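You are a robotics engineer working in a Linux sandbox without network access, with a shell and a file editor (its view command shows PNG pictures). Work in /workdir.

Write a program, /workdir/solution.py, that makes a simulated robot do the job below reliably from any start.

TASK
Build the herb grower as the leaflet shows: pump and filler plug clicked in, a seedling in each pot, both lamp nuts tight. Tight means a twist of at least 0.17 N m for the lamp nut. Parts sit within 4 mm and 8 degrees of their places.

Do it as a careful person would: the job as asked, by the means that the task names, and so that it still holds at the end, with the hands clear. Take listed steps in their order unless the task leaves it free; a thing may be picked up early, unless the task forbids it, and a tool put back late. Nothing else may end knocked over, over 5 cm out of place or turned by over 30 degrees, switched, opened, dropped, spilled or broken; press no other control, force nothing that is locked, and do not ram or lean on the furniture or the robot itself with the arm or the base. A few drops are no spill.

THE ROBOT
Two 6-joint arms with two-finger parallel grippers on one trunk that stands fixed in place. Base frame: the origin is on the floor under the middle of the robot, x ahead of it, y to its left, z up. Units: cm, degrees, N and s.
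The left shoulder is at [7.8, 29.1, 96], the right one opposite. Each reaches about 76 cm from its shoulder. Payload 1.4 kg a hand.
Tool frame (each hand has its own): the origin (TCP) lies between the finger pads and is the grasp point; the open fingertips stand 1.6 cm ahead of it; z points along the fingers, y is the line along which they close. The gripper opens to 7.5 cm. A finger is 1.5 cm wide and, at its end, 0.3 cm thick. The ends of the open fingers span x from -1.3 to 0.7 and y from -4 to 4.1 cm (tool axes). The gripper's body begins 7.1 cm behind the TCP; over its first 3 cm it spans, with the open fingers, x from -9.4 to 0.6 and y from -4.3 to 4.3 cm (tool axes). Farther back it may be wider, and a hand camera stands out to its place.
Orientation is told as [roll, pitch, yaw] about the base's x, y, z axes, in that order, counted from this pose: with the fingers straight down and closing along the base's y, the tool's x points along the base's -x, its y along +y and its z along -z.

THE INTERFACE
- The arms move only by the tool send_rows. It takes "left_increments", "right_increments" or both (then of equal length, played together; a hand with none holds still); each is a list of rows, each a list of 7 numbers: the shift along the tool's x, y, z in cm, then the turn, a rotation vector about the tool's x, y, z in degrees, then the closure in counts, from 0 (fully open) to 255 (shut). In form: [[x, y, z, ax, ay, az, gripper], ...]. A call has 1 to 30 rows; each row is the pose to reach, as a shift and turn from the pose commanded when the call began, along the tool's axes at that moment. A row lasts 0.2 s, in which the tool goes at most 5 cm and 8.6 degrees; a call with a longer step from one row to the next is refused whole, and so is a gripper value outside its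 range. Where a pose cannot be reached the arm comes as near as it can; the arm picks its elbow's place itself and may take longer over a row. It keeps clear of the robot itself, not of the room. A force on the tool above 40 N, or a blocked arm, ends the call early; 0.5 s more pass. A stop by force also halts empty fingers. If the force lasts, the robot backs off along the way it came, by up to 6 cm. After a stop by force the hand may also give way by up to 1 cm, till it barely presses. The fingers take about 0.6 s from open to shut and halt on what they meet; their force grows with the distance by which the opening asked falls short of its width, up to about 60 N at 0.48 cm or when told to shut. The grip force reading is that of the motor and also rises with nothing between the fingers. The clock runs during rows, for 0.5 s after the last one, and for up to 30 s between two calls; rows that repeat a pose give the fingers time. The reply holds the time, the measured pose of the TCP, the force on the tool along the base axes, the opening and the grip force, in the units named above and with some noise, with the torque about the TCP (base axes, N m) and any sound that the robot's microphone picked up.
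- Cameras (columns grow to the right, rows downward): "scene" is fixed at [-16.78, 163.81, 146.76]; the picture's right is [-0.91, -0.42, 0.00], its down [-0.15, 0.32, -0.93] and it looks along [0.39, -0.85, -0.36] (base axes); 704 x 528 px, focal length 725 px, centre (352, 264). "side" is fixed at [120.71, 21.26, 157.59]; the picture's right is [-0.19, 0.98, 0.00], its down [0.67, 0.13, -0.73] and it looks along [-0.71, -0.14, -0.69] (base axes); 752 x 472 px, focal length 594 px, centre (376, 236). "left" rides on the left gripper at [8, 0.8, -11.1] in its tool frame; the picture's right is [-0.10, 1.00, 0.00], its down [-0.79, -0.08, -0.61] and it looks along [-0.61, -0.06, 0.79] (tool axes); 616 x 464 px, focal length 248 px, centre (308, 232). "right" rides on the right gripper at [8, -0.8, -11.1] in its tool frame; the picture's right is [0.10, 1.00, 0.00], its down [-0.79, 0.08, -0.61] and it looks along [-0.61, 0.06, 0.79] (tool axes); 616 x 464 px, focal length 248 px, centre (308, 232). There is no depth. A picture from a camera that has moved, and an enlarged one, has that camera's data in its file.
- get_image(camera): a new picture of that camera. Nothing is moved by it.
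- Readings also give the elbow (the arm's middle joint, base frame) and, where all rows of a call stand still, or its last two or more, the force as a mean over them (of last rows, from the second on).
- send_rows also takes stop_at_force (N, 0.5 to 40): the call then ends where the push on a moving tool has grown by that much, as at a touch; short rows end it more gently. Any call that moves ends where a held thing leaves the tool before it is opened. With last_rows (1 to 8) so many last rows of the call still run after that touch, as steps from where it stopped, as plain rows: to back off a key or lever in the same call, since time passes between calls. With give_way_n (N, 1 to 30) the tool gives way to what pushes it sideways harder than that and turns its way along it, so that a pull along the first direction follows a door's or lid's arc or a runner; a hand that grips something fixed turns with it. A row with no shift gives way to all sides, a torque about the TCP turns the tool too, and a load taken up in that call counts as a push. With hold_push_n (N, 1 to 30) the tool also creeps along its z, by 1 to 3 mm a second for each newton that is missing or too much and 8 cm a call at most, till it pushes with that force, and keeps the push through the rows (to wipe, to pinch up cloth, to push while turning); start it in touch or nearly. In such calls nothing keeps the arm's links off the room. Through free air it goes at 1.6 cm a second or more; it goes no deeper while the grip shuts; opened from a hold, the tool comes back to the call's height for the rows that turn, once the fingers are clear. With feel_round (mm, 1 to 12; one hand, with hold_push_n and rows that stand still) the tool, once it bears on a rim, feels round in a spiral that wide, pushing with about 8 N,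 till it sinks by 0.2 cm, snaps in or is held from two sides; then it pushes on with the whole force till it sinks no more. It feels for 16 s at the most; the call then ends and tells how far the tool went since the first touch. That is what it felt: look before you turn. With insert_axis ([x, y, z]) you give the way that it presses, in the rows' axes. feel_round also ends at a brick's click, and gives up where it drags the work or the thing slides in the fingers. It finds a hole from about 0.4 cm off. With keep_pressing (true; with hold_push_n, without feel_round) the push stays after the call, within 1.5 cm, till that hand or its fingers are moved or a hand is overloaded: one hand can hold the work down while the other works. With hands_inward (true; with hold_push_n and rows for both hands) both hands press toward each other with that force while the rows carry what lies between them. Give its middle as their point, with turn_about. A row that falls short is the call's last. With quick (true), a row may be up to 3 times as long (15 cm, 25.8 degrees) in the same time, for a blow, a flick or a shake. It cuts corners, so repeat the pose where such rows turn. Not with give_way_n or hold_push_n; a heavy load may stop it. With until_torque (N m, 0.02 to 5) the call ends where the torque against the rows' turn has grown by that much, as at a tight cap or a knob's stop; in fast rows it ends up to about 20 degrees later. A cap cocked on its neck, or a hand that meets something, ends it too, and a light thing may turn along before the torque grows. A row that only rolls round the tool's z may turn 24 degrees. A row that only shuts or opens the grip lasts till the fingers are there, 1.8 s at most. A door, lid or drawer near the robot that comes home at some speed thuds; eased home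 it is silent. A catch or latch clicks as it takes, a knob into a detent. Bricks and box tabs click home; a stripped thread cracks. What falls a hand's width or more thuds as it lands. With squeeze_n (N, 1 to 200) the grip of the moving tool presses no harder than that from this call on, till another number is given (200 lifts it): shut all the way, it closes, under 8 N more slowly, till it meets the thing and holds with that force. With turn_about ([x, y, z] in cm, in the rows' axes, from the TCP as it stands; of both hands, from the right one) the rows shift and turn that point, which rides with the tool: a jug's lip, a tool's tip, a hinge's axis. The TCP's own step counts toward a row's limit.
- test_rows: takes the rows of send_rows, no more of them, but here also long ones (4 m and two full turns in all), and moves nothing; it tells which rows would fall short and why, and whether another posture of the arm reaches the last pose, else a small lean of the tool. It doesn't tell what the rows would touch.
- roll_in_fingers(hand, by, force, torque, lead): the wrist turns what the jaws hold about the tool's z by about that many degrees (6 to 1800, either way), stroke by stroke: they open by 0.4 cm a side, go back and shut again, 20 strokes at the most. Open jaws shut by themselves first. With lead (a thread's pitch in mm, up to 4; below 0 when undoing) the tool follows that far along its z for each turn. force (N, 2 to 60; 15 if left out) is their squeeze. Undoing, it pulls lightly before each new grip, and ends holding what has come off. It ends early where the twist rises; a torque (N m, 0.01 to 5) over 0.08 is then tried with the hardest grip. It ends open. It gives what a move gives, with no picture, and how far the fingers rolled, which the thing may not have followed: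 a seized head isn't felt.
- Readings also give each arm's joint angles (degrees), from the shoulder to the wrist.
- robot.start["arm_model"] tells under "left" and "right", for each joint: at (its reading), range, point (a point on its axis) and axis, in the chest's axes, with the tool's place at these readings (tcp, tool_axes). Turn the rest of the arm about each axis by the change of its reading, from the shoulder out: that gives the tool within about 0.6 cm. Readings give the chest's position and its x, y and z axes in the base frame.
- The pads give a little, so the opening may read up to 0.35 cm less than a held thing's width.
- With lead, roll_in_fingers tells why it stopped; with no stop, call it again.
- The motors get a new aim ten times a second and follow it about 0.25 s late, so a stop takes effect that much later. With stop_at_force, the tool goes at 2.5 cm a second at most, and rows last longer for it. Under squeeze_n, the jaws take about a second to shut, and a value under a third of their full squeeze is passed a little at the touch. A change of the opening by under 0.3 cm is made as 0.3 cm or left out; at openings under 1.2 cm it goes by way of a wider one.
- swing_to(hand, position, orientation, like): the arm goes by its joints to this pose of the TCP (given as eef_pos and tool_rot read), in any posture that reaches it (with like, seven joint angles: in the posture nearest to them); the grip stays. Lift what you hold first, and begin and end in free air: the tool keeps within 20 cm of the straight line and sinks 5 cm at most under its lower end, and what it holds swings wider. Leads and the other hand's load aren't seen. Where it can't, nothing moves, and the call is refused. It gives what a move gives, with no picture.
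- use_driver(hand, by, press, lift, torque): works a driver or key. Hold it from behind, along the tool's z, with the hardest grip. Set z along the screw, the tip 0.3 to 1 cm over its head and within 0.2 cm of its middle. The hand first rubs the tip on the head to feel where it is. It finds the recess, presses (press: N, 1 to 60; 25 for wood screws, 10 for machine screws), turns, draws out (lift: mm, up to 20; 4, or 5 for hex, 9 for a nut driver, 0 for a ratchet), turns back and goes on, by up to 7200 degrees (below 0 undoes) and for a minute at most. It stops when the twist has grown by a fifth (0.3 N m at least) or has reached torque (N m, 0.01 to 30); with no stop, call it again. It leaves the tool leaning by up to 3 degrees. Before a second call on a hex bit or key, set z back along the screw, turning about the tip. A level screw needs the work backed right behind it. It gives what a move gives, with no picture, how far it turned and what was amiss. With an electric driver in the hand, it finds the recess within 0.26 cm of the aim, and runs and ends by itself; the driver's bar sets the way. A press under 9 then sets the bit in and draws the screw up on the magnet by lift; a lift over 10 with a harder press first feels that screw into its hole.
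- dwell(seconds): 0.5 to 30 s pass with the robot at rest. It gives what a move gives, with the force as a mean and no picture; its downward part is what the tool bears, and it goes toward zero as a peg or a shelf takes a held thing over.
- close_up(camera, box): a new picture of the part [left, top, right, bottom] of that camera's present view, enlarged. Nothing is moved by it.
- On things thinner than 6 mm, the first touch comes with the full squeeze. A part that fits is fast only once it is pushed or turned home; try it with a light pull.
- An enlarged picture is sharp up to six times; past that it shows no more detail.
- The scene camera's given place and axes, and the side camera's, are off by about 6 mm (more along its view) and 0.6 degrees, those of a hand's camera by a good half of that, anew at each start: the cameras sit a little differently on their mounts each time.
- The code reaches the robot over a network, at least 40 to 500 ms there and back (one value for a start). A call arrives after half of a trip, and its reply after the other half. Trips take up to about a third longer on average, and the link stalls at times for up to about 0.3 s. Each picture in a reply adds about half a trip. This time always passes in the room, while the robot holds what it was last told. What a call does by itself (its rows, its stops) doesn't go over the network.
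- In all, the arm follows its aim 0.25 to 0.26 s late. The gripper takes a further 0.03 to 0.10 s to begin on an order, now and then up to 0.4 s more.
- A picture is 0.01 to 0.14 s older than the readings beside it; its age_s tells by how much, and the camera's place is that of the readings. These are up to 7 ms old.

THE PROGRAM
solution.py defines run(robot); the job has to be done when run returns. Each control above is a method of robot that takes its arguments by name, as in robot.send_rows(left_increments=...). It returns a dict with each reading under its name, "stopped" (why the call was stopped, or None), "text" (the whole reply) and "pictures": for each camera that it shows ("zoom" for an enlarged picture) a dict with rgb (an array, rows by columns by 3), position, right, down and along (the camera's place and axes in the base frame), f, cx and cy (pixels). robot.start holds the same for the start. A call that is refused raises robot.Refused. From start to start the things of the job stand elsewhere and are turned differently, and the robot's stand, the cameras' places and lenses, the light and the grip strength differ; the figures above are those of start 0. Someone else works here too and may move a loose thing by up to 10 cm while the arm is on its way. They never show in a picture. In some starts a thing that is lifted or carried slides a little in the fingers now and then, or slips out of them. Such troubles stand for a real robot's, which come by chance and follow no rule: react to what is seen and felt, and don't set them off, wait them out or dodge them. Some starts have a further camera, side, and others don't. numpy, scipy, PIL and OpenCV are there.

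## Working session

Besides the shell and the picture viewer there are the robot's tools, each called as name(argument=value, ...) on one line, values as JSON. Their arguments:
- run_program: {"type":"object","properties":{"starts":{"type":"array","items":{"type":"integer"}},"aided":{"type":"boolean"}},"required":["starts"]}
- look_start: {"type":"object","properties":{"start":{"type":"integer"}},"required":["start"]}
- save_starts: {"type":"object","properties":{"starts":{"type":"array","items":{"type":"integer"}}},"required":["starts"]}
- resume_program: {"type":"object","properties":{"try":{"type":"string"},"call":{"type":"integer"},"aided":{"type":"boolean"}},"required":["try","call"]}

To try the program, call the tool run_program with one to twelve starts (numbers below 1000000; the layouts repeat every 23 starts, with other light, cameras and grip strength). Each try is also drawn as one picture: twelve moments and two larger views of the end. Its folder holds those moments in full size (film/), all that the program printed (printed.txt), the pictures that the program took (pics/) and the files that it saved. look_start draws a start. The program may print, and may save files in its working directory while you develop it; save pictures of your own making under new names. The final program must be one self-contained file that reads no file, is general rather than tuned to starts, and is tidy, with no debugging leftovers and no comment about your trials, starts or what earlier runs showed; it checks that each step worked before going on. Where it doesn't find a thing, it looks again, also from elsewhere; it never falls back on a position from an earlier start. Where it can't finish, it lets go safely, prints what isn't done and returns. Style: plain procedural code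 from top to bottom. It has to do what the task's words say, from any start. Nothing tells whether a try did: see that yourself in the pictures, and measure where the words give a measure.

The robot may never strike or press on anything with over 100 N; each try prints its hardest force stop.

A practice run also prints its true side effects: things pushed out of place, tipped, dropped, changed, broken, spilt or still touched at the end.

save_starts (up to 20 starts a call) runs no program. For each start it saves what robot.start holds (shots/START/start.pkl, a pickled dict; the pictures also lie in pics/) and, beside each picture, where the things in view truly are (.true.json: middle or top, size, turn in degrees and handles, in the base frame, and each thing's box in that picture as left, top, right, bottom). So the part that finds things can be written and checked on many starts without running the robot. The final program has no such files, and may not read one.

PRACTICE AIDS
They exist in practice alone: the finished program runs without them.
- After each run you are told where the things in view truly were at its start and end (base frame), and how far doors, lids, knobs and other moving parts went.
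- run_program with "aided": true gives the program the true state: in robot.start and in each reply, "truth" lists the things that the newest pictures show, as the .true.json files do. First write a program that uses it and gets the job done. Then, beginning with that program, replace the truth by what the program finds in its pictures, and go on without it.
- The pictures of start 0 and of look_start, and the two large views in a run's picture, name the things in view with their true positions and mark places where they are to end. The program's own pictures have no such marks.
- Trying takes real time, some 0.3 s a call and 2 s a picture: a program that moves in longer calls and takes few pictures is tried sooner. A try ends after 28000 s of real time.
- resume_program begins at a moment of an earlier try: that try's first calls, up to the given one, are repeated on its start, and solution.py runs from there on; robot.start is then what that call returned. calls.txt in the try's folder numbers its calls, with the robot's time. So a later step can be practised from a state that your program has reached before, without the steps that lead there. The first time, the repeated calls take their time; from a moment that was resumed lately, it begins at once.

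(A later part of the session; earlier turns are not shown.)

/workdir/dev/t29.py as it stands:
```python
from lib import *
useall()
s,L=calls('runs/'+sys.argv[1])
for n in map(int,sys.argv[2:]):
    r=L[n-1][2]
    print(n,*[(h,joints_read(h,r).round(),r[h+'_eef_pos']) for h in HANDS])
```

```bash
cd /workdir && awk -F'[][ ]' '$2>=505 && $2<=715' runs/051_start32/log.txt | grep -v -E "home|fingers" | cut -c1-200
```

```text
[507 863s] kept holding bar
[510 868s]   refit bar n685 m0.89 w0.97 err [-0.07 -0.18  0.14] tilt 7.9/8 | tank n165 m0.73 w0.53 err [ 0.13 -0.18 -0.03] tilt 0.1/0 |
[510 868s]   slip? held 0.83
[513 873s]   refit bar n47 m0.83 w0.45 err [-0.07 -0.4   0.03] tilt 8.3/8 | post n80 m0.88 w0.84 err [ 0.07  0.07 -0.  ] tilt 0.1/1 |
[513 873s]   slip? held 0.43
[513 873s]   SLIPPED 0.66 (1.8784330773461626, 3.5129148039639633)
[513 873s]   refit bar n229 m0.85 w0.57 err [-0.35 -2.21 -0.02] tilt 8.2/8 | post n71 m0.90 w0.87 err [ 0.07  0.08 -0.  ] tilt 0.1/1 |
[515 878s]   refit bar n231 m0.83 w0.43 err [-0.33 -2.25  0.06] tilt 7.8/8 | post n79 m0.95 w0.85 err [0.03 0.17 0.01] tilt 0.1/0 |
[515 878s]   slip? held 0.70
[517 884s]  peck [-0. -0.] touch [-0.22  0.   -1.44] landed [-0.18  0.19 -2.02] [-3.2 -1.3  0. ]
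[517 884s] kept first stud
[521 887s]   refit bar n243 m0.55 w0.09 err [-0.14 -2.14 -0.18] tilt 9.1/9 | post n206 m0.86 w0.53 err [-0.01 -0.03 -0.06] tilt 0.1/1 |
[521 887s]   slip? held 0.47
[521 887s]   SLIPPED 0.71 (0.17453067152507307, 1.1702747969427787)
[521 887s]   refit bar n241 m0.80 w0.12 err [-0.22 -2.08 -0.14] tilt 9.0/9 | post n211 m0.86 w0.54 err [ 0.01 -0.02 -0.06] tilt 0.1/1 |
[524 892s]   refit bar n242 m0.77 w0.12 err [-0.05 -2.05 -0.17] tilt 9.0/9 | post n157 m0.82 w0.51 err [ 0.1  -0.02 -0.06] tilt 0.1/0 |
[524 892s]   slip? held 0.65
[526 899s]  peck [-0. -0.] touch [-0.12  0.15  0.04] landed [ 0.08  0.13 -0.44] [-5.6 -3.3  0.3]
[528 903s]  peck [-0.05  0.1 ] touch [-0.06  0.18 -0.17] landed [ 0.08  0.12 -0.52] [0.7 0.4 1.1]
[530 907s]  peck [ 0.1  -0.02] touch [ 0.2  -0.13 -0.31] landed [ 0.18 -0.03 -0.93] [-0.3 -1.1  0.8]
[532 907s]   refit bar n768 m0.86 w0.08 err [ 0.11 -2.16 -0.36] tilt 9.0/9 | tank n255 m0.64 w0.80 err [-0.14 -0.09 -0.05] tilt 0.1/0 |
[532 907s]   slip? held 0.82
[532 907s] threaded [-1.42 -0.36]
[534 913s]  peck [-0.1  -0.14] touch [-0.04 -0.23 -0.15] landed [ 0.13 -0.15 -0.55] [-5.7 -3.   0.1]
[534 913s] crosswise [-1.    0.02 -0.  ]
[538 919s]   refit bar n443 m0.47 w0.12 err [-0.23 -2.02 -0.48] tilt 7.5/8 | post n45 m0.67 w0.06 err [ 0.02 -0.15 -0.11] tilt 0.1/0 |
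[538 919s]   slip? held 0.43
[538 919s]   SLIPPED 0.48 (0.3784523593650148, 2.3660381740770258)
[538 919s]   refit bar n439 m0.86 w0.11 err [-0.11 -2.14 -0.1 ] tilt 7.3/8 | post n75 m0.93 w0.64 err [ 0.1  -0.14 -0.11] tilt 0.1/0 |
[541 924s]   refit bar n463 m0.86 w0.10 err [-0.07 -2.16 -0.07] tilt 9.3/10 | post n84 m0.96 w0.67 err [-0.   -0.08 -0.12] tilt 0.1/0 |
[541 924s]   slip? held 0.79
[543 931s]  peck [0. 0.] touch [-0.22  0.14  0.16] landed [ 0.09  0.11 -0.37] [-4.1 -1.7  0.4]
[545 935s]  peck [ 0.08 -0.25] touch [ 0.28 -0.43 -0.11] landed [ 0.33 -0.28 -0.6 ] [5.2 3.3 2.6]
[548 938s]   refit bar n889 m0.84 w0.10 err [ 0.03 -2.18 -0.28] tilt 8.2/9 | tank n186 m0.77 w0.72 err [ 0.12 -0.1  -0.06] tilt 0.1/0 |
[548 938s]   slip? held 0.80
[548 938s] threaded [-1.36 -0.03]
[550 945s]  peck [-0.16  0.09] touch [-0.18  0.17  0.04] landed [-0.25  0.27 -0.27] [-3.2 -2.5  0.3]
[552 949s]  peck [0.17 0.16] touch [0.01 0.28 0.12] landed [ 0.46  0.25 -0.16] [5.5 2.9 2.7]
[555 952s]   refit bar n639 m0.88 w0.11 err [-0.05 -2.07 -0.17] tilt 9.0/10 | post n157 m0.92 w0.56 err [ 0.1  -0.04 -0.13] tilt 0.2/1 |
[555 952s]   slip? held 0.82
[557 957s]  peck [-0. -0.] touch [-0.1   0.07  0.02] landed [ 0.02  0.2  -0.15] [-5.8 -3.4  1. ]
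[559 961s]  peck [-0.07  0.36] touch [-0.08  0.3   0.  ] landed [-0.06  0.47 -0.17] [5.5 2.6 3.9]
[561 965s]  peck [ 0.2  -0.18] touch [ 0.28 -0.18  0.03] landed [ 0.37 -0.17 -0.23] [-3.1 -0.5  0.6]
[563 970s]  peck [-0.22 -0.12] touch [-0.23 -0.21 -0.02] landed [-0.16 -0.13 -0.21] [2.  1.1 1.9]
[566 972s]   refit bar n552 m0.60 w0.02 err [ 0.06 -2.11 -0.7 ] tilt 6.9/9 | post n153 m0.81 w0.14 err [ 0.08 -0.03 -0.15] tilt 0.2/0 |
[566 972s]   slip? held 0.55
[566 972s]   SLIPPED 0.81 (1.437337211144914, 3.0222760214638793)
[566 972s]   refit bar n679 m0.91 w0.09 err [-0.08 -0.76 -0.08] tilt 9.1/9 | post n177 m0.86 w0.53 err [ 0.11 -0.02 -0.15] tilt 0.2/0 |
[569 976s]   refit bar n660 m0.92 w0.08 err [ 0.07 -0.88 -0.05] tilt 8.4/9 | post n157 m0.87 w0.52 err [ 0.11 -0.08 -0.16] tilt 0.2/0 |
[569 976s]   slip? held 0.87
[571 981s]  peck [0. 0.] touch [-0.24  0.27  0.11] landed [-0.12  0.33 -0.09] [3.  0.8 1.7]
[573 985s]  peck [ 0.05 -0.46] touch [-0.66  0.16  0.09] landed [-0.48  0.17 -0.18] [3.6 3.7 2.3]
[575 989s]  peck [-0.21  0.28] touch [-0.27  0.21  0.02] landed [-0.11  0.21 -0.23] [1.3 1.  1.5]
[577 994s]  peck [0.27 0.06] touch [0.33 0.2  0.14] landed [ 0.45  0.14 -0.01] [-1.3 -1.2  1. ]
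[580 996s]   refit bar n580 m0.87 w0.09 err [ 0.16 -1.02 -0.07] tilt 9.2/9 | post n151 m0.74 w0.49 err [ 0.11 -0.11 -0.17] tilt 0.2/0 |
[580 996s]   slip? held 0.81
[582 1002s]  peck [-0. -0.] touch [-0.09  0.14  0.12] landed [-0.06  0.18 -0.19] [-3.7  1.1  0. ]
[584 1006s]  peck [-0.    0.54] touch [0.32 0.24 0.16] landed [ 0.38  0.21 -0.15] [-1.   1.1  0.8]
[586 1010s]  peck [ 0.2 -0.4] touch [-0.51  0.07  0.1 ] landed [-0.48  0.2  -0.18] [3.7 3.4 1.7]
[588 1014s]  peck [-0.3   0.03] touch [-0.46  0.12 -0.02] landed [-0.42  0.16 -0.17] [3.5 3.9 2.2]
[588 1014s] TROUBLE the bar doesn't go into its seat
[588 1014s] kept STEP
[592 1018s]   refit tank n229 m0.55 w0.80 err [ 0.06 -0.08 -0.11] tilt 0.2/0 |
[592 1018s] WATCH tank 229 0.55 0.80 | plug 68 0.99 0.93 | pot 81 0.98 0.85 | pot 93 0.95 0.86 | pot 101 0.96 0.92 | pot 50 0.92 0.58 | pump 0 0.00 0.00 | seedling 42 0.79 0.75 | seedling 20 0.71 0.40
[592 1018s] kept holding bar
[592 1018s] TROUBLE the bar can't be put there as it is held
[592 1018s] kept STEP
[596 1023s]   refit tank n229 m0.57 w0.80 err [-0.04 -0.01  0.03] tilt 0.2/0 |
[596 1023s] WATCH tank 229 0.57 0.80 | plug 90 0.99 0.95 | pot 74 0.96 0.89 | pot 96 0.91 0.83 | pot 107 0.95 0.88 | pot 51 0.88 0.58 | pump 0 0.00 0.00 | seedling 52 0.77 0.75 | seedling 20 0.71 0.44
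[597 1033s] resync (1.4865611948875663, 2.300183776486906)
[599 1034s]   refit bar n443 m0.93 w0.39 err [-0.71  0.23  0.12] tilt 3.9/4 |
[599 1034s]   slip? held 0.85
[607 1042s]   refit bar n580 m1.00 w0.96 err [-0.27 -0.08 -0.05] tilt 0.2/0 |
[607 1042s] take bar right 56.65 [ 56.83 -30.08  74.75] tilt 0 tool [ 0.76  0.05 -0.64] rest False
[610 1044s]   refit bar n505 m1.00 w0.97 err [-0.15  0.04 -0.04] tilt 0.3/0 |
[615 1050s] kept holding bar
[618 1056s]   refit bar n786 m0.91 w0.99 err [ 0.06 -0.1  -0.03] tilt 7.6/8 | tank n179 m0.77 w0.56 err [ 0.13 -0.1  -0.  ] tilt 0.2/0 |
[618 1056s]   slip? held 0.86
[621 1062s]   refit bar n390 m0.96 w0.96 err [-0.01 -0.04 -0.03] tilt 7.7/8 | post n57 m0.84 w0.72 err [0.02 0.04 0.01] tilt 0.2/1 |
[621 1062s]   slip? held 0.86
[623 1066s]  peck [-0. -0.] touch [-0.23 -0.16 -1.19] landed [-0.29 -0.06 -1.93] [2.3 1.3 1.3]
[623 1066s] kept first stud
[627 1070s]   refit bar n462 m0.96 w0.94 err [-0.02 -0.07  0.02] tilt 8.2/9 | post n175 m0.85 w0.54 err [ 0.07 -0.05 -0.05] tilt 0.2/1 |
[627 1070s]   slip? held 0.88
[629 1075s]  peck [ 0. -0.] touch [ 0.09 -0.06 -0.89] landed [ 0.28 -0.34 -1.99] [-6.  -3.2 -0.2]
[631 1075s]   refit bar n727 m0.92 w0.97 err [ 0.07 -0.08 -0.08] tilt 7.9/8 | tank n164 m0.74 w0.55 err [ 0.17 -0.08 -0.02] tilt 0.2/0 |
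[631 1075s]   slip? held 0.87
[631 1075s] threaded [-2.03 -2.04]
[632 1079s] down [ 0.12 -0.18  0.27 -0.1   0.47 -0.19] [-5.3 -1.8 -1. ]
[637 1082s]   refit bar n887 m0.92 w0.99 err [-0.03  0.01 -0.05] tilt 0.0/0 | tank n232 m0.56 w0.81 err [-0.04 -0.03 -0.03] tilt 0.2/0 |
[637 1082s] seat bar [ 0.   -0.08  0.06] [-0.08 -0.08 -0.29]
[637 1082s] kept STEP
[639 1082s]   refit tank n229 m0.57 w0.82 err [ 0.01 -0.05  0.02] tilt 0.2/0 |
[639 1082s] WATCH tank 229 0.57 0.82 | bar 871 0.92 0.99 | plug 45 0.98 0.58 | pot 58 0.90 0.58 | pot 64 0.92 0.54 | pot 63 0.92 0.55 | pot 51 0.85 0.57 | pump 0 0.00 0.00 | seedling 29 0.77 0.47 | se
[639 1082s] take nut left 22.14 [41.06 -5.31 75.47] tilt 0 tool [ 0.63 -0.1  -0.77] rest False
[643 1100s]   refit nut n242 m0.94 w0.83 err [-21.17  17.24  -0.03] tilt 0.2/0 |
[649 1107s] kept holding nut
[652 1112s]   refit nut n199 m0.98 w0.96 err [-9.97 55.39 20.89] tilt 0.8/0 | post n104 m0.96 w0.85 err [ 0.12 -0.01 -0.08] tilt 0.2/0 |
[652 1112s]   slip? held 0.92
[654 1115s] crosswise [-0.42  0.91  0.  ]
[658 1123s]   refit nut n213 m0.97 w0.89 err [-10.22  55.31  19.58] tilt 0.6/0 | post n25 m0.85 w0.44 err [ 0.04 -0.09 -0.04] tilt 0.2/0 |
[658 1123s]   slip? held 0.91
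[660 1128s]  peck [-0.21  0.45] touch [-0.08  0.44  0.04] landed [0.2  0.45 0.  ] [2.3 0.8 4.1]
[662 1131s]  peck [-0. -0.] touch [-0.03  0.1  -0.06] landed [-0.07  0.07 -0.3 ] [-1.8  0.6  3.1]
[664 1138s]  pressed 6 [ 0.01 -0.04  0.09 -0.   -0.09  0.12] [-2.5 -0.1  1.9] True
[665 1142s] started 90 [-0.07  0.02 -0.11] [-2.6 -1.6  2.1] [ 0.02  0.01 -0.01]
[670 1145s]   refit nut n305 m0.95 w0.93 err [-10.12  55.1   19.21] tilt 0.4/0 | tank n23 m0.92 w0.73 err [ 0.   -0.13  0.06] tilt 0.2/0 |
[670 1145s] seat nut [-0.04 -0.   -0.05] [ 0.4   0.15 -0.08]
[670 1145s] arc left 435 290 [ 0.64  0.   -0.77]
[674 1152s]   refit nut n258 m0.92 w0.90 err [-10.02  55.17  19.18] tilt 0.2/0 |
[674 1152s] nut height [-0.04  0.01  0.57] centre [52.18 32.57 94.26]
[677 1160s] turned 145 [ 0.08  0.04  0.44 -0.38 -0.14  0.23] [-4.3 -1.9  1.5] [ 0.   -0.07  0.06] 2.4
[679 1167s] turned 290 [ 0.14 -0.05  0.42 -0.18 -0.08  0.03] [-5.1 -2.9  0.1] [ 0.04 -0.04  0.06] 2.42
[681 1174s] turned 435 [ 0.13  0.11  0.29  0.01 -0.03  0.24] [-3.5 -2.7  1.4] [0.   0.01 0.04] 2.38
[683 1181s] turned 580 [ 0.1   0.03  0.47 -0.38 -0.15  0.44] [-5.7 -2.5 -1. ] [ 0.02 -0.06  0.1 ] 2.38
[685 1188s] turned 725 [ 0.13  0.07  0.45 -0.27 -0.17 -0.01] [-4.3 -2.7 -2.1] [-0.03 -0.07  0.04] 2.38
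[688 1189s]   refit nut n247 m0.89 w0.82 err [-10.14  55.17  19.01] tilt 0.2/0 |
[688 1189s] nut height [-0.05 -0.04  0.36] centre [52.06 32.57 94.06]
[691 1198s] turned 870 [-0.   -0.01  0.36 -0.32  0.03  0.3 ] [-4.7 -3.2  0.2] [ 0.01 -0.07  0.06] 2.38
[693 1204s] turned 1015 [ 0.09 -0.02  0.38 -0.01  0.05 -0.05] [-3.8 -2.1 -0.8] [ 0.06 -0.01  0.06] 2.38
[695 1211s] turned 1160 [ 0.02  0.03  0.24 -0.15  0.16 -0.08] [-3.  -1.9 -0.6] [ 0.05 -0.01  0.08] 2.34
[697 1218s] turned 1305 [ 0.02  0.04  0.27 -0.03  0.11 -0.01] [-5.  -3.1 -0.6] [-0.05 -0.1   0.04] 2.34
[699 1225s] turned 1450 [ 0.    0.06  0.41 -0.3  -0.04  0.16] [-5.3 -2.8 -0.1] [ 0.03 -0.06  0.06] 2.36
[702 1226s]   refit nut n252 m0.82 w0.67 err [-10.12  55.14  18.82] tilt 0.2/0 |
[702 1226s] nut height [-0.05 -0.03  0.15] centre [52.08 32.54 93.86]
[705 1236s] turned 1595 [ 0.01  0.01  0.37 -0.4  -0.06  0.15] [-5.5 -2.8 -0.8] [ 0.01 -0.06  0.11] 2.38
[707 1242s] turned 1740 [ 0.06  0.05  0.25 -0.4  -0.07  0.27] [-4.7 -2.2 -0.3] [-0.08 -0.09  0.05] 2.4
[709 1250s] turned 1885 [ 1.56 -0.28  1.01 -0.89 -4.39 -0.53] [-7.9 -1.8 -2.2] [-0.01  0.05  0.01] 1.24
[710 1251s] TROUBLE the nut doesn't run down its stud
[710 1251s] kept STEP
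[713 1252s]   refit tank n437 m0.71 w0.67 err [ 0.03 -0.14  0.02] tilt 0.2/0 |
[713 1252s] WATCH tank 437 0.71 0.67 | bar 902 0.94 0.83 | plug 94 0.91 0.88 | pot 60 0.92 0.89 | pot 77 0.79 0.71 | pot 77 0.86 0.90 | pot 62 0.90 0.85 | pump 0 0.00 0.00 | seedling 41 0.74 0.73 | se
[713 1252s] take nut left 31.4 [52.08 32.54 94.24] tilt 0 tool [ 0.45  0.46 -0.77] rest False
```

```bash
cd /workdir && awk -F'[][ ]' '$2>=545 && $2<=552 || $2>=620 && $2<=682' runs/051_start34/log.txt | grep -v -E "home|fingers|WATCH|slip" | cut -c1-170; for d in runs/05[01]_*; do echo $d $(grep -E "arc |turned" $d/log.txt | sed 's/\[ */[/g' | awk '/arc/{printf "\n   %s %s %s %s z:", $4,$5,$6,$7} /turned/{if (n++%2==0) printf " %s", $7}' | tr '\n' '|'); done | tr '|' '\n' | cut -c1-120
```

```text
[546 982s]   refit bar n389 m0.91 w0.87 err [-0.14  0.21 -0.14] tilt 0.0/0 |
[546 982s] take bar right 38.6 [63.86  0.31 75.56] tilt 0 tool [ 0.14  0.75 -0.64] rest False
[549 986s]   refit bar n442 m1.00 w0.97 err [-0.03  0.11 -0.14] tilt 0.5/0 |
[550 987s] TROUBLE a pose is out of the right arm's reach
[550 987s] kept STEP
[623 1112s]   refit nut n210 m0.96 w0.92 err [-3.69 65.07 20.93] tilt 0.5/0 | post n41 m0.95 w0.87 err [ 0.02  0.13 -0.13] tilt 0.1/0 |
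[625 1117s]  peck [-0.21  0.45] touch [-0.29  0.37  0.13] landed [-0.23  0.33 -0.06] [-1.5 -0.1  2.7]
[627 1121s]  peck [-0. -0.] touch [-0.03 -0.    0.35] landed [-0.1   0.02 -0.34] [-0.4 -0.6  1.7]
[629 1127s]  pressed 6 [ 0.02 -0.11  0.06 -0.05  0.1  -0.06] [-1.2  1.   0.7] True
[630 1131s] started 100 [-0.04  0.08 -0.12] [-4.7 -0.7 -0.2] [-0.04 -0.04  0.06]
[635 1134s]   refit nut n317 m0.92 w0.88 err [-3.62 64.94 20.04] tilt 0.4/0 | tank n0 m0.00 w0.00 err [-0.08 -0.21 -0.05] tilt 0.1/0 |
[635 1134s] seat nut [ 0.02  0.02 -0.02] [0.36 0.07 0.  ]
[635 1134s] arc left 425 280 [ 0.77  0.   -0.64]
[639 1142s]   refit nut n255 m0.96 w0.97 err [-3.54 65.06 20.01] tilt 0.1/0 |
[639 1142s] nut height [0.02 0.01 0.59] centre [52.06 22.76 94.17]
[642 1150s] turned 145 [ 0.08  0.    0.11 -0.01  0.14 -0.01] [-3.1 -1.9  0.7] [-0.04 -0.01  0.06] 2.42
[644 1157s] turned 290 [ 0.12 -0.01  0.11 -0.    0.45 -0.01] [-3.2 -1.5  2.4] [0.01 0.02 0.03] 2.42
[646 1164s] turned 435 [ 0.11  0.02  0.06 -0.03  0.33 -0.35] [-4.2 -2.2  0.1] [0.03 0.02 0.07] 2.4
[648 1170s] turned 580 [ 0.15  0.04  0.03 -0.12  0.46 -0.1 ] [-2.6 -1.8 -0.1] [0.04 0.01 0.04] 2.45
[650 1178s] turned 725 [ 0.11  0.01  0.06 -0.15  0.14 -0.41] [-4.6 -2.6  0.5] [-0.03  0.    0.1 ] 2.4
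[653 1178s]   refit nut n259 m0.96 w0.95 err [-3.61 65.   19.81] tilt 0.1/0 |
[653 1178s] nut height [0.01 0.   0.38] centre [51.99 22.7  93.97]
[656 1188s] turned 870 [ 0.02 -0.   -0.02  0.06  0.26 -0.38] [-4.9 -2.3 -0.6] [0.   0.01 0.05] 2.42
[658 1195s] turned 1015 [ 0.1   0.11 -0.    0.07  0.45 -0.22] [-4.3 -1.  -0.2] [0.   0.05 0.11] 2.42
[660 1202s] turned 1160 [ 0.06 -0.01  0.05 -0.13  0.33 -0.24] [-4.9 -1.8  0.2] [-0.03 -0.01  0.02] 2.42
[662 1209s] turned 1305 [ 0.07 -0.02  0.03 -0.32  0.27 -0.15] [-1.1  0.1  1.8] [0.01 0.   0.04] 2.4
[664 1216s] turned 1450 [ 0.11 -0.03 -0.04 -0.23  0.46 -0.29] [-3.8 -0.7 -0.2] [-0.01  0.07  0.07] 2.4
[667 1217s]   refit nut n259 m0.95 w0.95 err [-3.59 64.96 19.64] tilt 0.1/0 |
[667 1217s] nut height [-0.03 -0.    0.17] centre [52.01 22.66 93.77]
[670 1226s] turned 1595 [ 0.07 -0.06  0.27 -0.64  0.21 -0.15] [-4.  -2.   0.1] [-0.02 -0.04  0.06] 2.42
[672 1233s] turned 1740 [ 0.04 -0.06  0.02 -0.03  0.14 -0.22] [-6.  -1.1  0.1] [0.03 0.03 0.04] 2.42
[674 1240s] turned 1885 [ 0.13  0.1   0.09 -0.45  0.08 -0.11] [ 2.  -0.4  0.1] [-0.13  0.05  0.01] 2.4
[676 1247s] turned 2030 [ 1.32 -0.22  1.02 -1.19 -3.75 -0.65] [-5.8 -2.5 -0.9] [ 0.07  0.07 -0.03] 1.25
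[677 1248s] TROUBLE the nut doesn't run down its stud
[677 1248s] kept STEP
[680 1250s]   refit tank n253 m0.57 w0.73 err [-0.01 -0.2  -0.07] tilt 0.1/0 |
[680 1250s] take nut left 31.63 [52.01 22.66 94.12] tilt 0 tool [ 0.46 -0.45 -0.77] rest False
runs/050_start22 
 left 425 280 [0.77 z: -0.05 0.03 0.02 -0.04 -0.15 -0.04 -0.06 -0.
 right 455 320 [0.77 z: 0.33 -0.07 0.07 -0.06 -0.13 0.13 -0.06 -0.12
runs/050_start23
runs/050_start24 
 left 425 280 [0.77 z: 0.02 0.01 0.05 -0.1 -0.02 0.05 0.02 0.14
 right 455 320 [0.77 z: 0.3 0.12 -0.07 -0.1 0.19 0.13 0.03 0.08
runs/050_start25 
 left 420 280 [0.57 z: 0.05 -0.09 -0.03 -0.01 0.05 -0.05 -0.16 0.12
 right 455 320 [0.77 z: 0.13 0.09 -0.15 -0. 0.14 -0.04 -0.07 0.08
runs/050_start26 
 left 410 280 [0.77 z: 0.07 0.57 -0.11 0.1 -0.07 -0.02 0.23 0.25 0.12
 right 440 315 [0.77 z: 0.09 -0.1 -0.02 0.23 -0.11 -0.01 -0.15 -0.16 0.03
runs/050_start29 
 left 415 275 [0.64 z: 0.09 0.06 -0.07 0.11 0.05 -0.04 0.18 -0.03
 right 450 310 [0.71 z: 0.1 0.06 0.1 0.09 0.32 0.1 0.12 0.12
runs/050_start36 
 left 430 285 [0.64 z: 0.14 -0.01 -0.13 -0.17 -0.01 -0.02 -0.03 0.01
 right 455 325 [0.77 z: 0.23 0.35 0.12 0.01 -0.03 0.02 -0.04 0.12
runs/050_start38 
 left 425 280 [0.77 z: -0.06 0.02 0.01 0.04 -0.07 -0.09 0.26 -0.12
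 right 455 320 [0.77 z: 0.2 -0.13 -0.19 0.01 -0.07 -0.12 0.18 -0.03
runs/050_start39 
 left 435 290 [0.64 z: 0.32 0.23 0.14 -0.07 -0.1 0.11 0.08 0.06
 right 450 340 [0.77 z: 0.1 0.13 -0.18 0.09 0.08 -0.01 0.31 -0.07 -0.01 0.03
runs/050_start40 
 left 420 280 [0.57 z: 0.12 0.24 -0.06 0.04 -0.02 -0.09 0.03 -0.04
 left 425 280 [0.71 z: 0.17
 right 455 320 [0.77 z: 0.49 0.21 0.23 0.45 0.32 0.21 0.19 0.14
runs/050_start41 
 left 430 285 [0.64 z: 0.01 -0.05 -0.03 0.03 0.02 -0.05 -0.03 0.04
 right 455 325 [0.77 z: 0.06 0.22 -0.15 0.61 -0.45 -0.44 -0.04 -0.73 0.28
 right 455 325 [0.77 z: 0.24 0.14 -0.01 0.05 0.07 0.06 0.06 0.11
runs/050_start44 
 left 465 325 [0.77 z: -0.18 0.11 0. 0.01 -0.14 -0.15 -0.12 -0.24
 left 435 280 [0.5 z: -0.12 -0.08 -0.15 -0.05 -0.12 -0.08 -0.21
runs/051_start27 
 left 425 280 [0.77 z: 0.06 0. -0.01 -0.16 -0.17 -0.09 -0.14 -0.01
 right 455 320 [0.77 z: 0.14 -0.06 0.08 -0.07 -0.08 -0.06 0.19 0.08
runs/051_start28 
 left 505 325 [0.42 z: 0.13 0.1 -0.05 -0.01 0.05 0.11 0.12
 left 445 290 [0.42 z: 0.04 -0.03 -0.05 -0.13 -0.09 0.11 0.11
runs/051_start30 
 left 435 290 [0.64 z: 0.36 0.23 0.35 0.25 0.4 0.32 0.26 0.18 0.14
 right 450 340 [0.71 z: 0.39 -0.01 -0. 0.16 -0.21 0.05 0.25 0.1 -0.05 0.04
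runs/051_start31 
 left 435 290 [0.64 z: -0. 0.34 0.24 -0.13 -0.01 -0.05 -0.02 0.09
 right 450 340 [0.77 z: 0.17 0.24 -0.11 -0.15 -0.03 0.16 -0.14 -0.07 0.16 0.
runs/051_start32 
 left 435 290 [0.64 z: 0.44 0.29 0.45 0.38 0.27 0.37 1.01
runs/051_start33 
 left 430 285 [0.64 z: 0.09 0.31 0.07 0.05 0.14 0.1 -0. 0.15
 right 455 325 [0.77 z: 0.02 0.07 0.05 0.06 -0.04 -0.11 0.14 0.
runs/051_start34 
 left 425 280 [0.77 z: 0.11 0.06 0.06 -0. 0.03 0.27 0.09
runs/051_start35 
 left 420 280 [0.57 z: 0.25 -0.04 0. 0.01 -0. 0.19 -0.04 0.04
 right 455 320 [0.77 z: 0.24 0.13 -0.05 0.06 0.07 0.05 0.1 0.09 0.03
runs/051_start37 
 left 425 280 [0.77 z: 0.22 0.17 0.14 0.3 0.27 0.19 0.14 0.14
 right 455 320 [0.77 z: 0.16 -0.01 0.15 -0. 0.06 0.14 -0.08 0.02
runs/051_start42
runs/051_start43 
 left 420 280 [0.57 z: -0.01 0.07 -0.01 -0.03 -0.09 0.13 0.2 -0.02
 right 450 320 [0.77 z: 0.31 0.03 -0.12 -0.04 0.02 -0.03 0.1 0.12 -0.
runs/051_start69 
 left 430 285 [0.64 z: -0. 0.05 0.09 0.06 -0.05 0.08 0.02 0.02
 right 455 325 [0.77 z: -0.1 -0.05 0. -0.02 -0.13 0.12 -0.1 -0.19
```

```bash
cd /workdir && export OMP_NUM_THREADS=1; cat dev/t24.py; python dev/t29.py 051_start34 671 672 673 674 675 676 677; python dev/t24.py 051_start34 673 674 675 676 | cut -c1-260; python dev/t29.py 051_start32 704 705 706 707 708 709 710
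```

```text
from lib import *
s,L=calls('runs/'+sys.argv[1])
for n in map(int,sys.argv[2:]):
    name,kw,r=L[n-1]
    print(n,name,{k:(v if not k.endswith('increments') else [[round(x,2) for x in row] for row in v][:3]+[len(v)]) for k,v in kw.items()})
    print('\n'.join('    '+l for l in r['text'].split('\n') if not l.startswith(('truth','chest')) and 'elbow' not in l and 'joint' not in l)[:1500])
671 ('left', array([-23.,  37.,  67.,  70.,  49.,  83.]), [51.16, 21.33, 95.62]) ('right', array([-35., -16., 100.,  80.,  54.,  98.]), [32.81, -35.4, 110.2])
672 ('left', array([  4.,  33.,  73.,  62., -51., -84.]), [52.16, 23.43, 96.05]) ('right', array([-35., -16., 100.,  80.,  54.,  98.]), [32.81, -35.4, 110.2])
673 ('left', array([-23.,  37.,  67.,  70.,  49.,  83.]), [51.14, 21.34, 95.67]) ('right', array([-35., -16., 100.,  80.,  54.,  98.]), [32.81, -35.4, 110.2])
674 ('left', array([  4.,  33.,  73.,  62., -50., -84.]), [52.08, 23.26, 95.94]) ('right', array([-35., -16., 100.,  80.,  54.,  98.]), [32.81, -35.4, 110.2])
675 ('left', array([-23.,  37.,  67.,  72.,  49.,  83.]), [50.32, 21.46, 95.49]) ('right', array([-35., -16., 100.,  80.,  54.,  98.]), [32.81, -35.39, 110.2])
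676 ('left', array([  4.,  34.,  74.,  64., -49., -84.]), [50.91, 23.57, 94.85]) ('right', array([-35., -16., 100.,  80.,  54.,  98.]), [32.81, -35.39, 110.2])
677 ('left', array([  4.,  34.,  74.,  65., -49., -84.]), [50.79, 23.47, 95.04]) ('right', array([-35., -16., 100.,  80.,  54.,  98.]), [32.81, -35.4, 110.2])
673 send_rows {'left_increments': [[0.0, 0.0, 0.0, 0.0, 0.0, 0.0, 127], [-0.41, 0.13, -0.13, -0.33, -0.64, 0.49, 127], [-0.82, -0.14, -0.25, -12.29, 0.16, -9.51, 127], 11], 'quick': True, 'squeeze_n': 200}
    time: 1236.1
    left_eef_pos: [51.14, 21.34, 95.67]
    left_tool_rot: [-2.3, -49.2, 64.2]
    left_ft_force: [-3.9, 3.5, -1.0]
    left_moment: [-0.04, 0.01, 0.0]
    left_grip_width: 3.72
    left_grip_force: 0.0
    right_eef_pos: [32.81, -35.4, 110.2]
    right_tool_rot: [-34.6, -46.6, 87.3]
    right_ft_force: [0.8, 0.2, 1.2]
    right_moment: [-0.04, 0.01, 0.04]
    right_grip_width: 3.84
    right_grip_force: 0.0
674 send_rows {'left_increments': [[0.0, 0.0, 0.0, 0.0, 0.0, 0.0, 211], [0.44, 0.07, 0.16, -0.27, 0.68, 0.42, 211], [-0.04, 0.37, 0.17, 12.08, -0.27, 10.96, 211], 11], 'quick': True, 'squeeze_n': 9}
    time: 1239.9
    left_eef_pos: [52.08, 23.26, 95.94]
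    left_tool_rot: [11.2, -50.4, -90.8]
    left_ft_force: [2.0, -0.4, 0.1]
    left_moment: [-0.13, 0.05, 0.01]
    left_grip_width: 2.4
    left_grip_force: 10.0
    right_eef_pos: [32.81, -35.4, 110.2]
    right_tool_rot: [-34.6, -46.7, 87.3]
    right_ft_force: [0.3, 0.2, 0.4]
    right_moment: [-0.02, 0.02, 0.0]
    right_grip_width: 3.84
    right_grip_force: 0.0
675 send_rows {'left_increments': [[0.0, 0.0, 0.0, 0.0, 0.0, 0.0, 127], [-0.41, 0.14, -0.14, -0.34, -0.63, 0.48, 127], [-0.82, -0.14, -0.25, -12.29, 0.16, -9.51, 127], 11], 'quick': True, 'squeeze_n': 200}
    time: 1242.9
    left_eef_pos: [50.32, 21.46, 95.49]
    left_tool_rot: [1.6, -48.8, 60.8]
    left_ft_force: [-4.8, 2.4, -0.9]
    left_moment: [-0.02, -0.02, -0.02]
    left_grip_width: 3.79
    left_grip_force: 0.0
    right_eef_pos: [32.81, -35.39, 110.2]
    right_tool_rot: [-34.6, -46.7, 87.3]
    right_ft_force: [0.3, -0.4, 0.6]
    right_moment: [-0.01, 0.05, -0.02]
    right_grip_width: 3.84
    right_grip_force: 0.0
676 send_rows {'left_increments': [[0.0, 0.0, 0.0, 0.0, 0.0, 0.0, 211], [0.41, 0.07, 0.19, -0.28, 0.66, 0.35, 211], [-0.05, 0.37, 0.17, 12.07, -0.27, 10.95, 211], 11], 'quick': True, 'squeeze_n': 9}
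    time: 1247.2
    left_eef_pos: [50.91, 23.57, 94.85]
    left_tool_rot: [5.2, -49.6, -85.6]
    left_ft_force: [-5.8, -2.5, -0.9]
    left_moment: [0.07, 0.07, -0.03]
    left_grip_width: 1.25
    left_grip_force: 0.0
    right_eef_pos: [32.81, -35.39, 110.2]
    right_tool_rot: [-34.6, -46.6, 87.3]
    right_ft_force: [0.0, 0.2, 0.1]
    right_moment: [0.0, 0.01, 0.0]
    right_grip_width: 3.84
    right_grip_force: 0.0
704 ('left', array([-5., 38., 63., 72., 36., 75.]), [51.5, 32.22, 94.98]) ('right', array([-35., -14.,  99.,  80.,  59., 100.]), [33.65, -35.01, 110.47])
705 ('left', array([ 14.,  39.,  60.,  75., -42., -84.]), [52.25, 33.22, 95.62]) ('right', array([-35., -14.,  99.,  80.,  59., 100.]), [33.65, -35.0, 110.47])
706 ('left', array([-5., 38., 63., 72., 36., 75.]), [51.42, 32.21, 95.03]) ('right', array([-35., -14.,  99.,  80.,  59., 100.]), [33.65, -35.01, 110.47])
707 ('left', array([ 14.,  39.,  60.,  75., -42., -85.]), [52.19, 33.18, 95.7]) ('right', array([-35., -14.,  99.,  80.,  59., 100.]), [33.65, -35.0, 110.47])
708 ('left', array([-5., 37., 64., 74., 36., 75.]), [50.37, 32.31, 94.92]) ('right', array([-35., -14.,  99.,  80.,  59., 100.]), [33.65, -35.01, 110.47])
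709 ('left', array([ 14.,  40.,  61.,  78., -41., -84.]), [50.71, 33.49, 94.86]) ('right', array([-35., -14.,  99.,  80.,  59., 100.]), [33.65, -35.01, 110.47])
710 ('left', array([ 14.,  40.,  61.,  78., -42., -84.]), [50.72, 33.23, 95.09]) ('right', array([-35., -14.,  99.,  80.,  59., 100.]), [33.65, -35.01, 110.47])
```

```bash
cd /workdir && awk -F'[][ ]' '$2>=110 && $2<=165 || $2>=276 && $2<=345' runs/051_start27/log.txt | grep -v -E "home|WATCH|slip\?" | cut -c1-170; echo; awk -F'[][ ]' '$2>=115 && $2<=165 || $2>=277 && $2<=345' runs/051_start35/log.txt | grep -v -E "home|WATCH|slip\?" | cut -c1-170
```

```text
[110 240s]   refit pump n151 m0.99 w0.67 err [-0.1  -0.07  0.19] tilt 0.9/1 |
[113 245s]    fingers 4.32 0.1 [-0.58  1.24  1.  ]
[115 247s]   refit pump n233 m0.88 w0.61 err [-0.02  0.09 -0.1 ] tilt 0.0/0 |
[115 247s] take pump left 18.15 [41.78  9.49 77.  ] tilt 0 tool [ 0.    0.09 -1.  ] rest False
[118 254s]   refit pump n235 m0.98 w0.71 err [-0.12  0.08 -0.1 ] tilt 0.4/0 |
[123 260s]    fingers 2.62 45.2 [-0.66  0.17  0.14]
[124 261s]    fingers 2.62 45.3 [-0.08  0.49 -0.04]
[125 263s] kept holding pump
[128 267s]   refit pump n177 m0.84 w0.86 err [ 0.08  0.07 -0.06] tilt 0.7/0 | tank n779 m0.89 w0.85 err [-0.01 -0.01 -0.09] tilt 0.0/0 |
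[129 271s] crosswise [ 0.71 -0.71 -0.  ]
[133 279s]   refit pump n171 m0.90 w0.65 err [-0.04 -0.1  -0.19] tilt 0.6/0 | tank n285 m0.64 w0.74 err [-0.02 -0.12 -0.09] tilt 0.0/0 |
[135 284s]  peck [ 0.35 -0.35] touch [ 0.45 -0.26  0.33] landed [ 0.41 -0.28 -0.12] [-0.2 -0.1  2.9]
[137 289s]  peck [0. 0.] touch [-0.09  0.12  0.13] landed [ 0.08  0.13 -0.12] [ 1.1 -0.8  2.2]
[139 293s]  peck [-0.03 -0.1 ] touch [ 0.02 -0.07  0.26] landed [-0.03 -0.19 -0.14] [-1.   1.4 -0.1]
[141 297s]  peck [-0.06  0.08] touch [-0.13 -0.02  0.14] landed [-0.01 -0.18 -0.04] [ 1.4 -1.   1.6]
[143 301s]  peck [0.16 0.03] touch [ 0.23 -0.1   0.47] landed [ 0.21 -0.15 -0.1 ] [ 2.7 -2.4  2.3]
[146 304s]   refit pump n161 m0.87 w0.62 err [-0.01 -0.1  -0.15] tilt 0.1/0 | tank n287 m0.71 w0.67 err [-0.02 -0.1  -0.14] tilt 0.0/0 |
[148 310s]  peck [ 0.35 -0.35] touch [ 0.37 -0.28  0.2 ] landed [ 0.33 -0.39 -0.09] [ 2.  -1.8  4. ]
[150 314s]  peck [-0. -0.] touch [ 0.02 -0.01  0.  ] landed [ 0.04  0.03 -0.14] [-4.   2.7  1.9]
[152 319s]  peck [0.11 0.23] touch [0.11 0.22 0.11] landed [ 0.05  0.12 -0.23] [-2.5  1.8  0.8]
[154 323s]  peck [ 0.06 -0.18] touch [ 0.12 -0.23  0.18] landed [ 0.08 -0.32 -0.08] [ 2.4 -1.1  0.3]
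[156 327s]  peck [-0.23  0.  ] touch [-0.17  0.04  0.2 ] landed [-0.01 -0.17 -0.11] [-3.8  3.   3.2]
[159 330s]   refit pump n159 m0.91 w0.68 err [ 0.02  0.03 -0.21] tilt 0.2/0 | tank n295 m0.70 w0.70 err [ 0.02 -0.   -0.21] tilt 0.0/0 |
[161 335s]  peck [ 0.35 -0.35] touch [ 0.37 -0.26  0.17] landed [ 0.3  -0.44  0.01] [-1.4  2.   2.8]
[163 339s]  peck [0. 0.] touch [-0.09 -0.01  0.09] landed [ 0.07 -0.15 -0.03] [ 3.4 -2.   2.1]
[165 344s]  peck [-0.2  -0.31] touch [-0.05 -0.35  0.44] landed [-0.03 -0.43  0.02] [ 3.  -1.7  4.8]
[276 546s]  peck [ 0.2  -0.23] touch [ 0.08 -0.13  0.24] landed [ 0.1  -0.19 -0.03] [-2.7  1.7  2.5]
[276 546s] TROUBLE the pump doesn't go into its seat
[276 546s] kept STEP
[280 550s]   refit tank n1403 m0.84 w0.81 err [-0.1  -0.03 -0.15] tilt 0.0/0 |
[282 555s]   refit pump n140 m0.98 w0.76 err [-0.01 -0.04 -0.14] tilt 0.6/0 |
[285 560s]    fingers 4.32 0.1 [-1.12  0.97  0.78]
[287 562s]   refit pump n237 m0.87 w0.58 err [-0.03 -0.01 -0.1 ] tilt 0.1/0 |
[287 562s] take pump right 22.18 [43.97 10.99 77.  ] tilt 0 tool [ 0.5   0.06 -0.87] rest False
[292 576s]   refit pump n277 m0.91 w0.85 err [-0.11 -0.06 -0.1 ] tilt 0.1/0 |
[298 584s]    fingers 2.56 43.3 [-0.86 -1.25  0.52]
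[299 585s]    fingers 2.56 43.4 [-0.3  -0.71  0.5 ]
[300 587s] kept holding pump
[303 590s]   refit pump n166 m0.81 w0.89 err [-0.04  0.01 -0.15] tilt 0.4/1 | tank n622 m0.88 w0.86 err [-0.11 -0.01 -0.12] tilt 0.0/0 |
[304 594s] crosswise [-0.5   0.87 -0.  ]
[308 601s]   refit pump n168 m0.88 w0.90 err [-0.09 -0.09 -0.11] tilt 1.1/1 | tank n360 m0.78 w0.73 err [-0.17 -0.07 -0.09] tilt 0.0/0 |
[310 606s]  peck [-0.25  0.43] touch [-0.1   0.34  0.24] landed [-0.17  0.46 -0.07] [-5.2 -4.2  2.4]
[312 611s]  peck [-0. -0.] touch [-0.04  0.12  0.3 ] landed [-0.08  0.23 -0.06] [-4.4 -3.2  1. ]
[314 615s]  peck [0.06 0.09] touch [0.08 0.25 0.22] landed [-0.01  0.3  -0.02] [-0.3  1.4  1.6]
[316 619s]  peck [ 0.04 -0.09] touch [-0.03 -0.18  0.06] landed [ 0.03 -0.05 -0.21] [ 0.9  2.1 -0.1]
[318 623s]  peck [-0.17  0.01] touch [-0.1  -0.05  0.17] landed [-0.1   0.05 -0.55] [-2.  -1.4  0. ]
[320 629s]  pressed 12 [ 0.09 -0.12  0.06  0.15 -0.02 -0.16] [-1.4 -1.1  1.9] False
[321 632s]  pressed 22 [-0.    0.09  0.23  0.27 -0.06  0.06] [-6.2 -4.5  1. ] True
[322 633s]    fingers 3.55 0.1 [ 0.37  0.44 -0.17]
[325 636s]   refit pump n328 m0.98 w0.97 err [-0.1   0.03 -0.16] tilt 0.3/0 | tank n402 m0.76 w0.70 err [-0.12  0.02 -0.07] tilt 0.0/0 |
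[325 636s] seat pump [ 0.03  0.01 -0.1 ] [ 0.11  0.29 -0.04]
[325 636s] kept STEP
[327 636s]   refit tank n1218 m0.78 w0.74 err [-0.16  0.03 -0.06] tilt 0.0/0 |
[327 636s] take deck left 24.94 [64.48 34.41 76.27] tilt 0 tool [ 0.48 -0.13 -0.87] rest False
[331 652s]   refit deck n582 m0.96 w0.96 err [-0.06 -0.12 -0.14] tilt 0.2/0 |
[336 658s]    fingers 2.88 47.8 [-0.98 -0.39  0.51]
[337 659s]    fingers 2.88 48.1 [-1.17 -0.28  1.1 ]
[338 661s] kept holding deck
[339 664s] resync (1.204113264581169, 1.9121948608850292)
[342 666s]   refit deck n1094 m0.87 w0.95 err [ 0.08  0.06 -0.24] tilt 2.6/3 | tank n476 m0.70 w0.76 err [ 0.08 -0.22 -0.03] tilt 0.0/0 |

[115 229s]   refit pump n244 m0.93 w0.66 err [-0.06 -0.03 -0.06] tilt 0.2/0 |
[120 235s]    fingers 2.6 43.2 [-1.43 -0.44  0.13]
[121 236s]    fingers 2.6 43.9 [-0.32 -0.09  0.43]
[122 237s] kept holding pump
[126 246s]   refit pump n190 m0.74 w0.68 err [0.09 0.02 0.  ] tilt 1.6/0 | tank n771 m0.79 w0.77 err [ 0.01 -0.01 -0.03] tilt 0.0/0 |
[127 250s] crosswise [ 0.71 -0.71 -0.  ]
[131 257s]   refit pump n174 m0.88 w0.62 err [ 0.01 -0.06 -0.05] tilt 1.3/1 | tank n302 m0.73 w0.69 err [-0.07 -0.12 -0.11] tilt 0.0/0 |
[133 262s]  peck [ 0.35 -0.35] touch [ 0.3  -0.24  0.26] landed [ 0.27 -0.26  0.03] [-0.1  0.4  3. ]
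[135 266s]  peck [0. 0.] touch [ 0.11 -0.01  0.13] landed [ 0.1  -0.11  0.04] [ 4.1 -2.   1.7]
[137 270s]  peck [-0.03 -0.1 ] touch [-0.07 -0.12  0.22] landed [ 0.02 -0.27  0.04] [-3.6  2.8  3.2]
[139 274s]  peck [-0.06  0.08] touch [-0.04 -0.08  0.4 ] landed [ 0.07 -0.18  0.12] [2.2 0.5 3.1]
[141 278s]  peck [0.16 0.03] touch [0.06 0.02 0.25] landed [ 0.15 -0.05  0.03] [ 1.8 -0.9  2.7]
[144 280s]   refit pump n177 m0.89 w0.69 err [-0.01  0.03  0.01] tilt 0.5/0 | tank n290 m0.69 w0.69 err [-0.05 -0.09 -0.15] tilt 0.0/0 |
[146 285s]  peck [ 0.35 -0.35] touch [ 0.34 -0.26  0.25] landed [ 0.37 -0.34  0.08] [ 1.  -1.1  4. ]
[148 289s]  peck [-0. -0.] touch [ 0.14 -0.02  0.24] landed [ 0.12 -0.23  0.07] [1.5 0.2 3.3]
[150 293s]  peck [0.11 0.23] touch [-0.02  0.12  0.22] landed [0.18 0.06 0.13] [ 5.9 -3.8  3.1]
[152 297s]  peck [ 0.06 -0.18] touch [ 0.01 -0.06  0.22] landed [ 0.12 -0.17  0.04] [-4.7  3.5  2.2]
[154 301s]  peck [-0.23  0.  ] touch [-0.09 -0.05  0.31] landed [ 0.04 -0.16  0.15] [-1.   0.8  1.9]
[157 303s]   refit pump n164 m0.87 w0.56 err [-0.01 -0.11 -0.1 ] tilt 0.7/1 | tank n290 m0.71 w0.69 err [-0.06 -0.11 -0.15] tilt 0.0/0 |
[159 309s]  peck [ 0.35 -0.35] touch [ 0.29 -0.41  0.28] landed [ 0.22 -0.4   0.04] [-2.6  2.6  2.9]
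[161 313s]  peck [0. 0.] touch [-0.02 -0.03  0.27] landed [-0.01 -0.21 -0.01] [-3.9  3.9  2.5]
[163 317s]  peck [-0.2  -0.31] touch [-0.08 -0.22  0.29] landed [ 0.02 -0.4   0.09] [1.8 0.5 1.3]
[165 321s]  peck [-0.02  0.27] touch [-0.03  0.26  0.21] landed [-0.02  0.16  0.13] [ 4.1 -2.9  3.1]
[277 510s]  peck [ 0.2  -0.23] touch [ 0.02 -0.08  0.23] landed [ 0.16 -0.23  0.1 ] [ 2.1 -0.9  3.8]
[277 510s] TROUBLE the pump doesn't go into its seat
[277 510s] kept STEP
[281 514s]   refit tank n1392 m0.87 w0.86 err [-0.14 -0.07 -0.09] tilt 0.0/0 |
[283 518s]   refit pump n155 m0.96 w0.76 err [-0.02  0.04  0.03] tilt 0.6/0 |
[286 522s]    fingers 4.29 0.1 [-0.8   0.8   0.69]
[288 524s]   refit pump n239 m0.82 w0.48 err [-0.07  0.09 -0.06] tilt 0.1/0 |
[288 524s] take pump right 22.51 [44.03 10.99 77.04] tilt 0 tool [ 0.5   0.07 -0.87] rest False
[293 538s]   refit pump n277 m0.96 w0.87 err [-0.12  0.01 -0.06] tilt 0.2/0 |
[298 543s]    fingers 2.58 46.2 [-0.56 -1.11  0.4 ]
[299 544s]    fingers 2.58 46.3 [-0.41 -0.53 -0.18]
[300 546s] kept holding pump
[303 550s]   refit pump n161 m0.86 w0.94 err [-0.04 -0.04 -0.08] tilt 0.6/0 | tank n675 m0.84 w0.87 err [-0.08 -0.06 -0.08] tilt 0.0/0 |
[303 550s]   SLIPPED 0.85 (0.16971001910368413, 0.4127226117992969)
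[303 550s]   refit pump n160 m0.84 w0.94 err [-0.04 -0.05 -0.07] tilt 0.6/0 | tank n674 m0.87 w0.88 err [-0.09 -0.06 -0.08] tilt 0.0/0 |
[304 553s] crosswise [-0.71  0.71 -0.  ]
[308 559s]   refit pump n202 m0.85 w0.86 err [-0.04  0.02 -0.05] tilt 1.3/1 | tank n470 m0.75 w0.75 err [-0.01 -0.07 -0.05] tilt 0.0/0 |
[310 565s]  peck [-0.35  0.35] touch [-0.39  0.44  0.23] landed [-0.28  0.47  0.08] [1.9 1.5 1.9]
[312 569s]  peck [-0. -0.] touch [-0.08  0.02  0.04] landed [-0.06  0.02 -0.53] [-4.2 -2.7  1.1]
[314 575s]  pressed 12 [ 0.19 -0.14 -0.02  0.4  -0.41 -0.09] [-5.3 -5.4 -0.2] False
[315 578s]  pressed 22 [ 0.01  0.04  0.14 -0.25 -0.35  0.07] [-4.3 -4.2 -0.1] True
[316 579s]    fingers 3.57 0.1 [0.76 0.23 0.02]
[319 581s]   refit pump n318 m0.97 w0.98 err [-0.14  0.02 -0.15] tilt 0.5/0 | tank n420 m0.60 w0.59 err [-0.14 -0.   -0.02] tilt 0.0/0 |
[319 581s] seat pump [ 0.01 -0.02 -0.13] [ 0.3  -0.37 -0.47]
[319 581s] kept STEP
[321 581s]   refit tank n1177 m0.76 w0.82 err [-0.16  0.03 -0.02] tilt 0.0/0 |
[321 581s] take deck left 24.94 [64.43 34.41 76.36] tilt 0 tool [ 0.48 -0.13 -0.87] rest False
[325 596s]   refit deck n554 m0.89 w0.81 err [-0.04 -0.11 -0.04] tilt 0.3/0 |
[329 601s]    fingers 2.87 50.2 [0.07 0.69 1.  ]
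[330 602s]    fingers 2.87 50.5 [1.09 1.04 1.15]
[331 604s] kept holding deck
[332 607s] resync (1.0138815024034018, 1.8886732788316618)
[335 608s]   refit deck n1096 m0.93 w0.96 err [-0.03  0.08 -0.06] tilt 2.5/2 | tank n604 m0.71 w0.77 err [ 0.07 -0.13  0.01] tilt 0.0/0 |
[339 612s]   refit deck n1355 m0.94 w0.96 err [ 0.01 -0.07 -0.03] tilt 1.0/1 | tank n640 m0.68 w0.55 err [ 0.05 -0.4   0.03] tilt 0.0/0 |
[341 618s]  peck [-0.  0.] touch [ 0.19  0.28 -0.11] landed [-0.16  0.33 -0.79] [-2.2  1.3  2.8]
[343 622s]  pressed 7 [ 0.07 -0.03  0.04 -0.08 -0.22  0.11] [ 1.7  0.3 -1.5] True
[344 623s]    fingers 3.76 0.0 [ 0.69 -0.26 -0.17]
```

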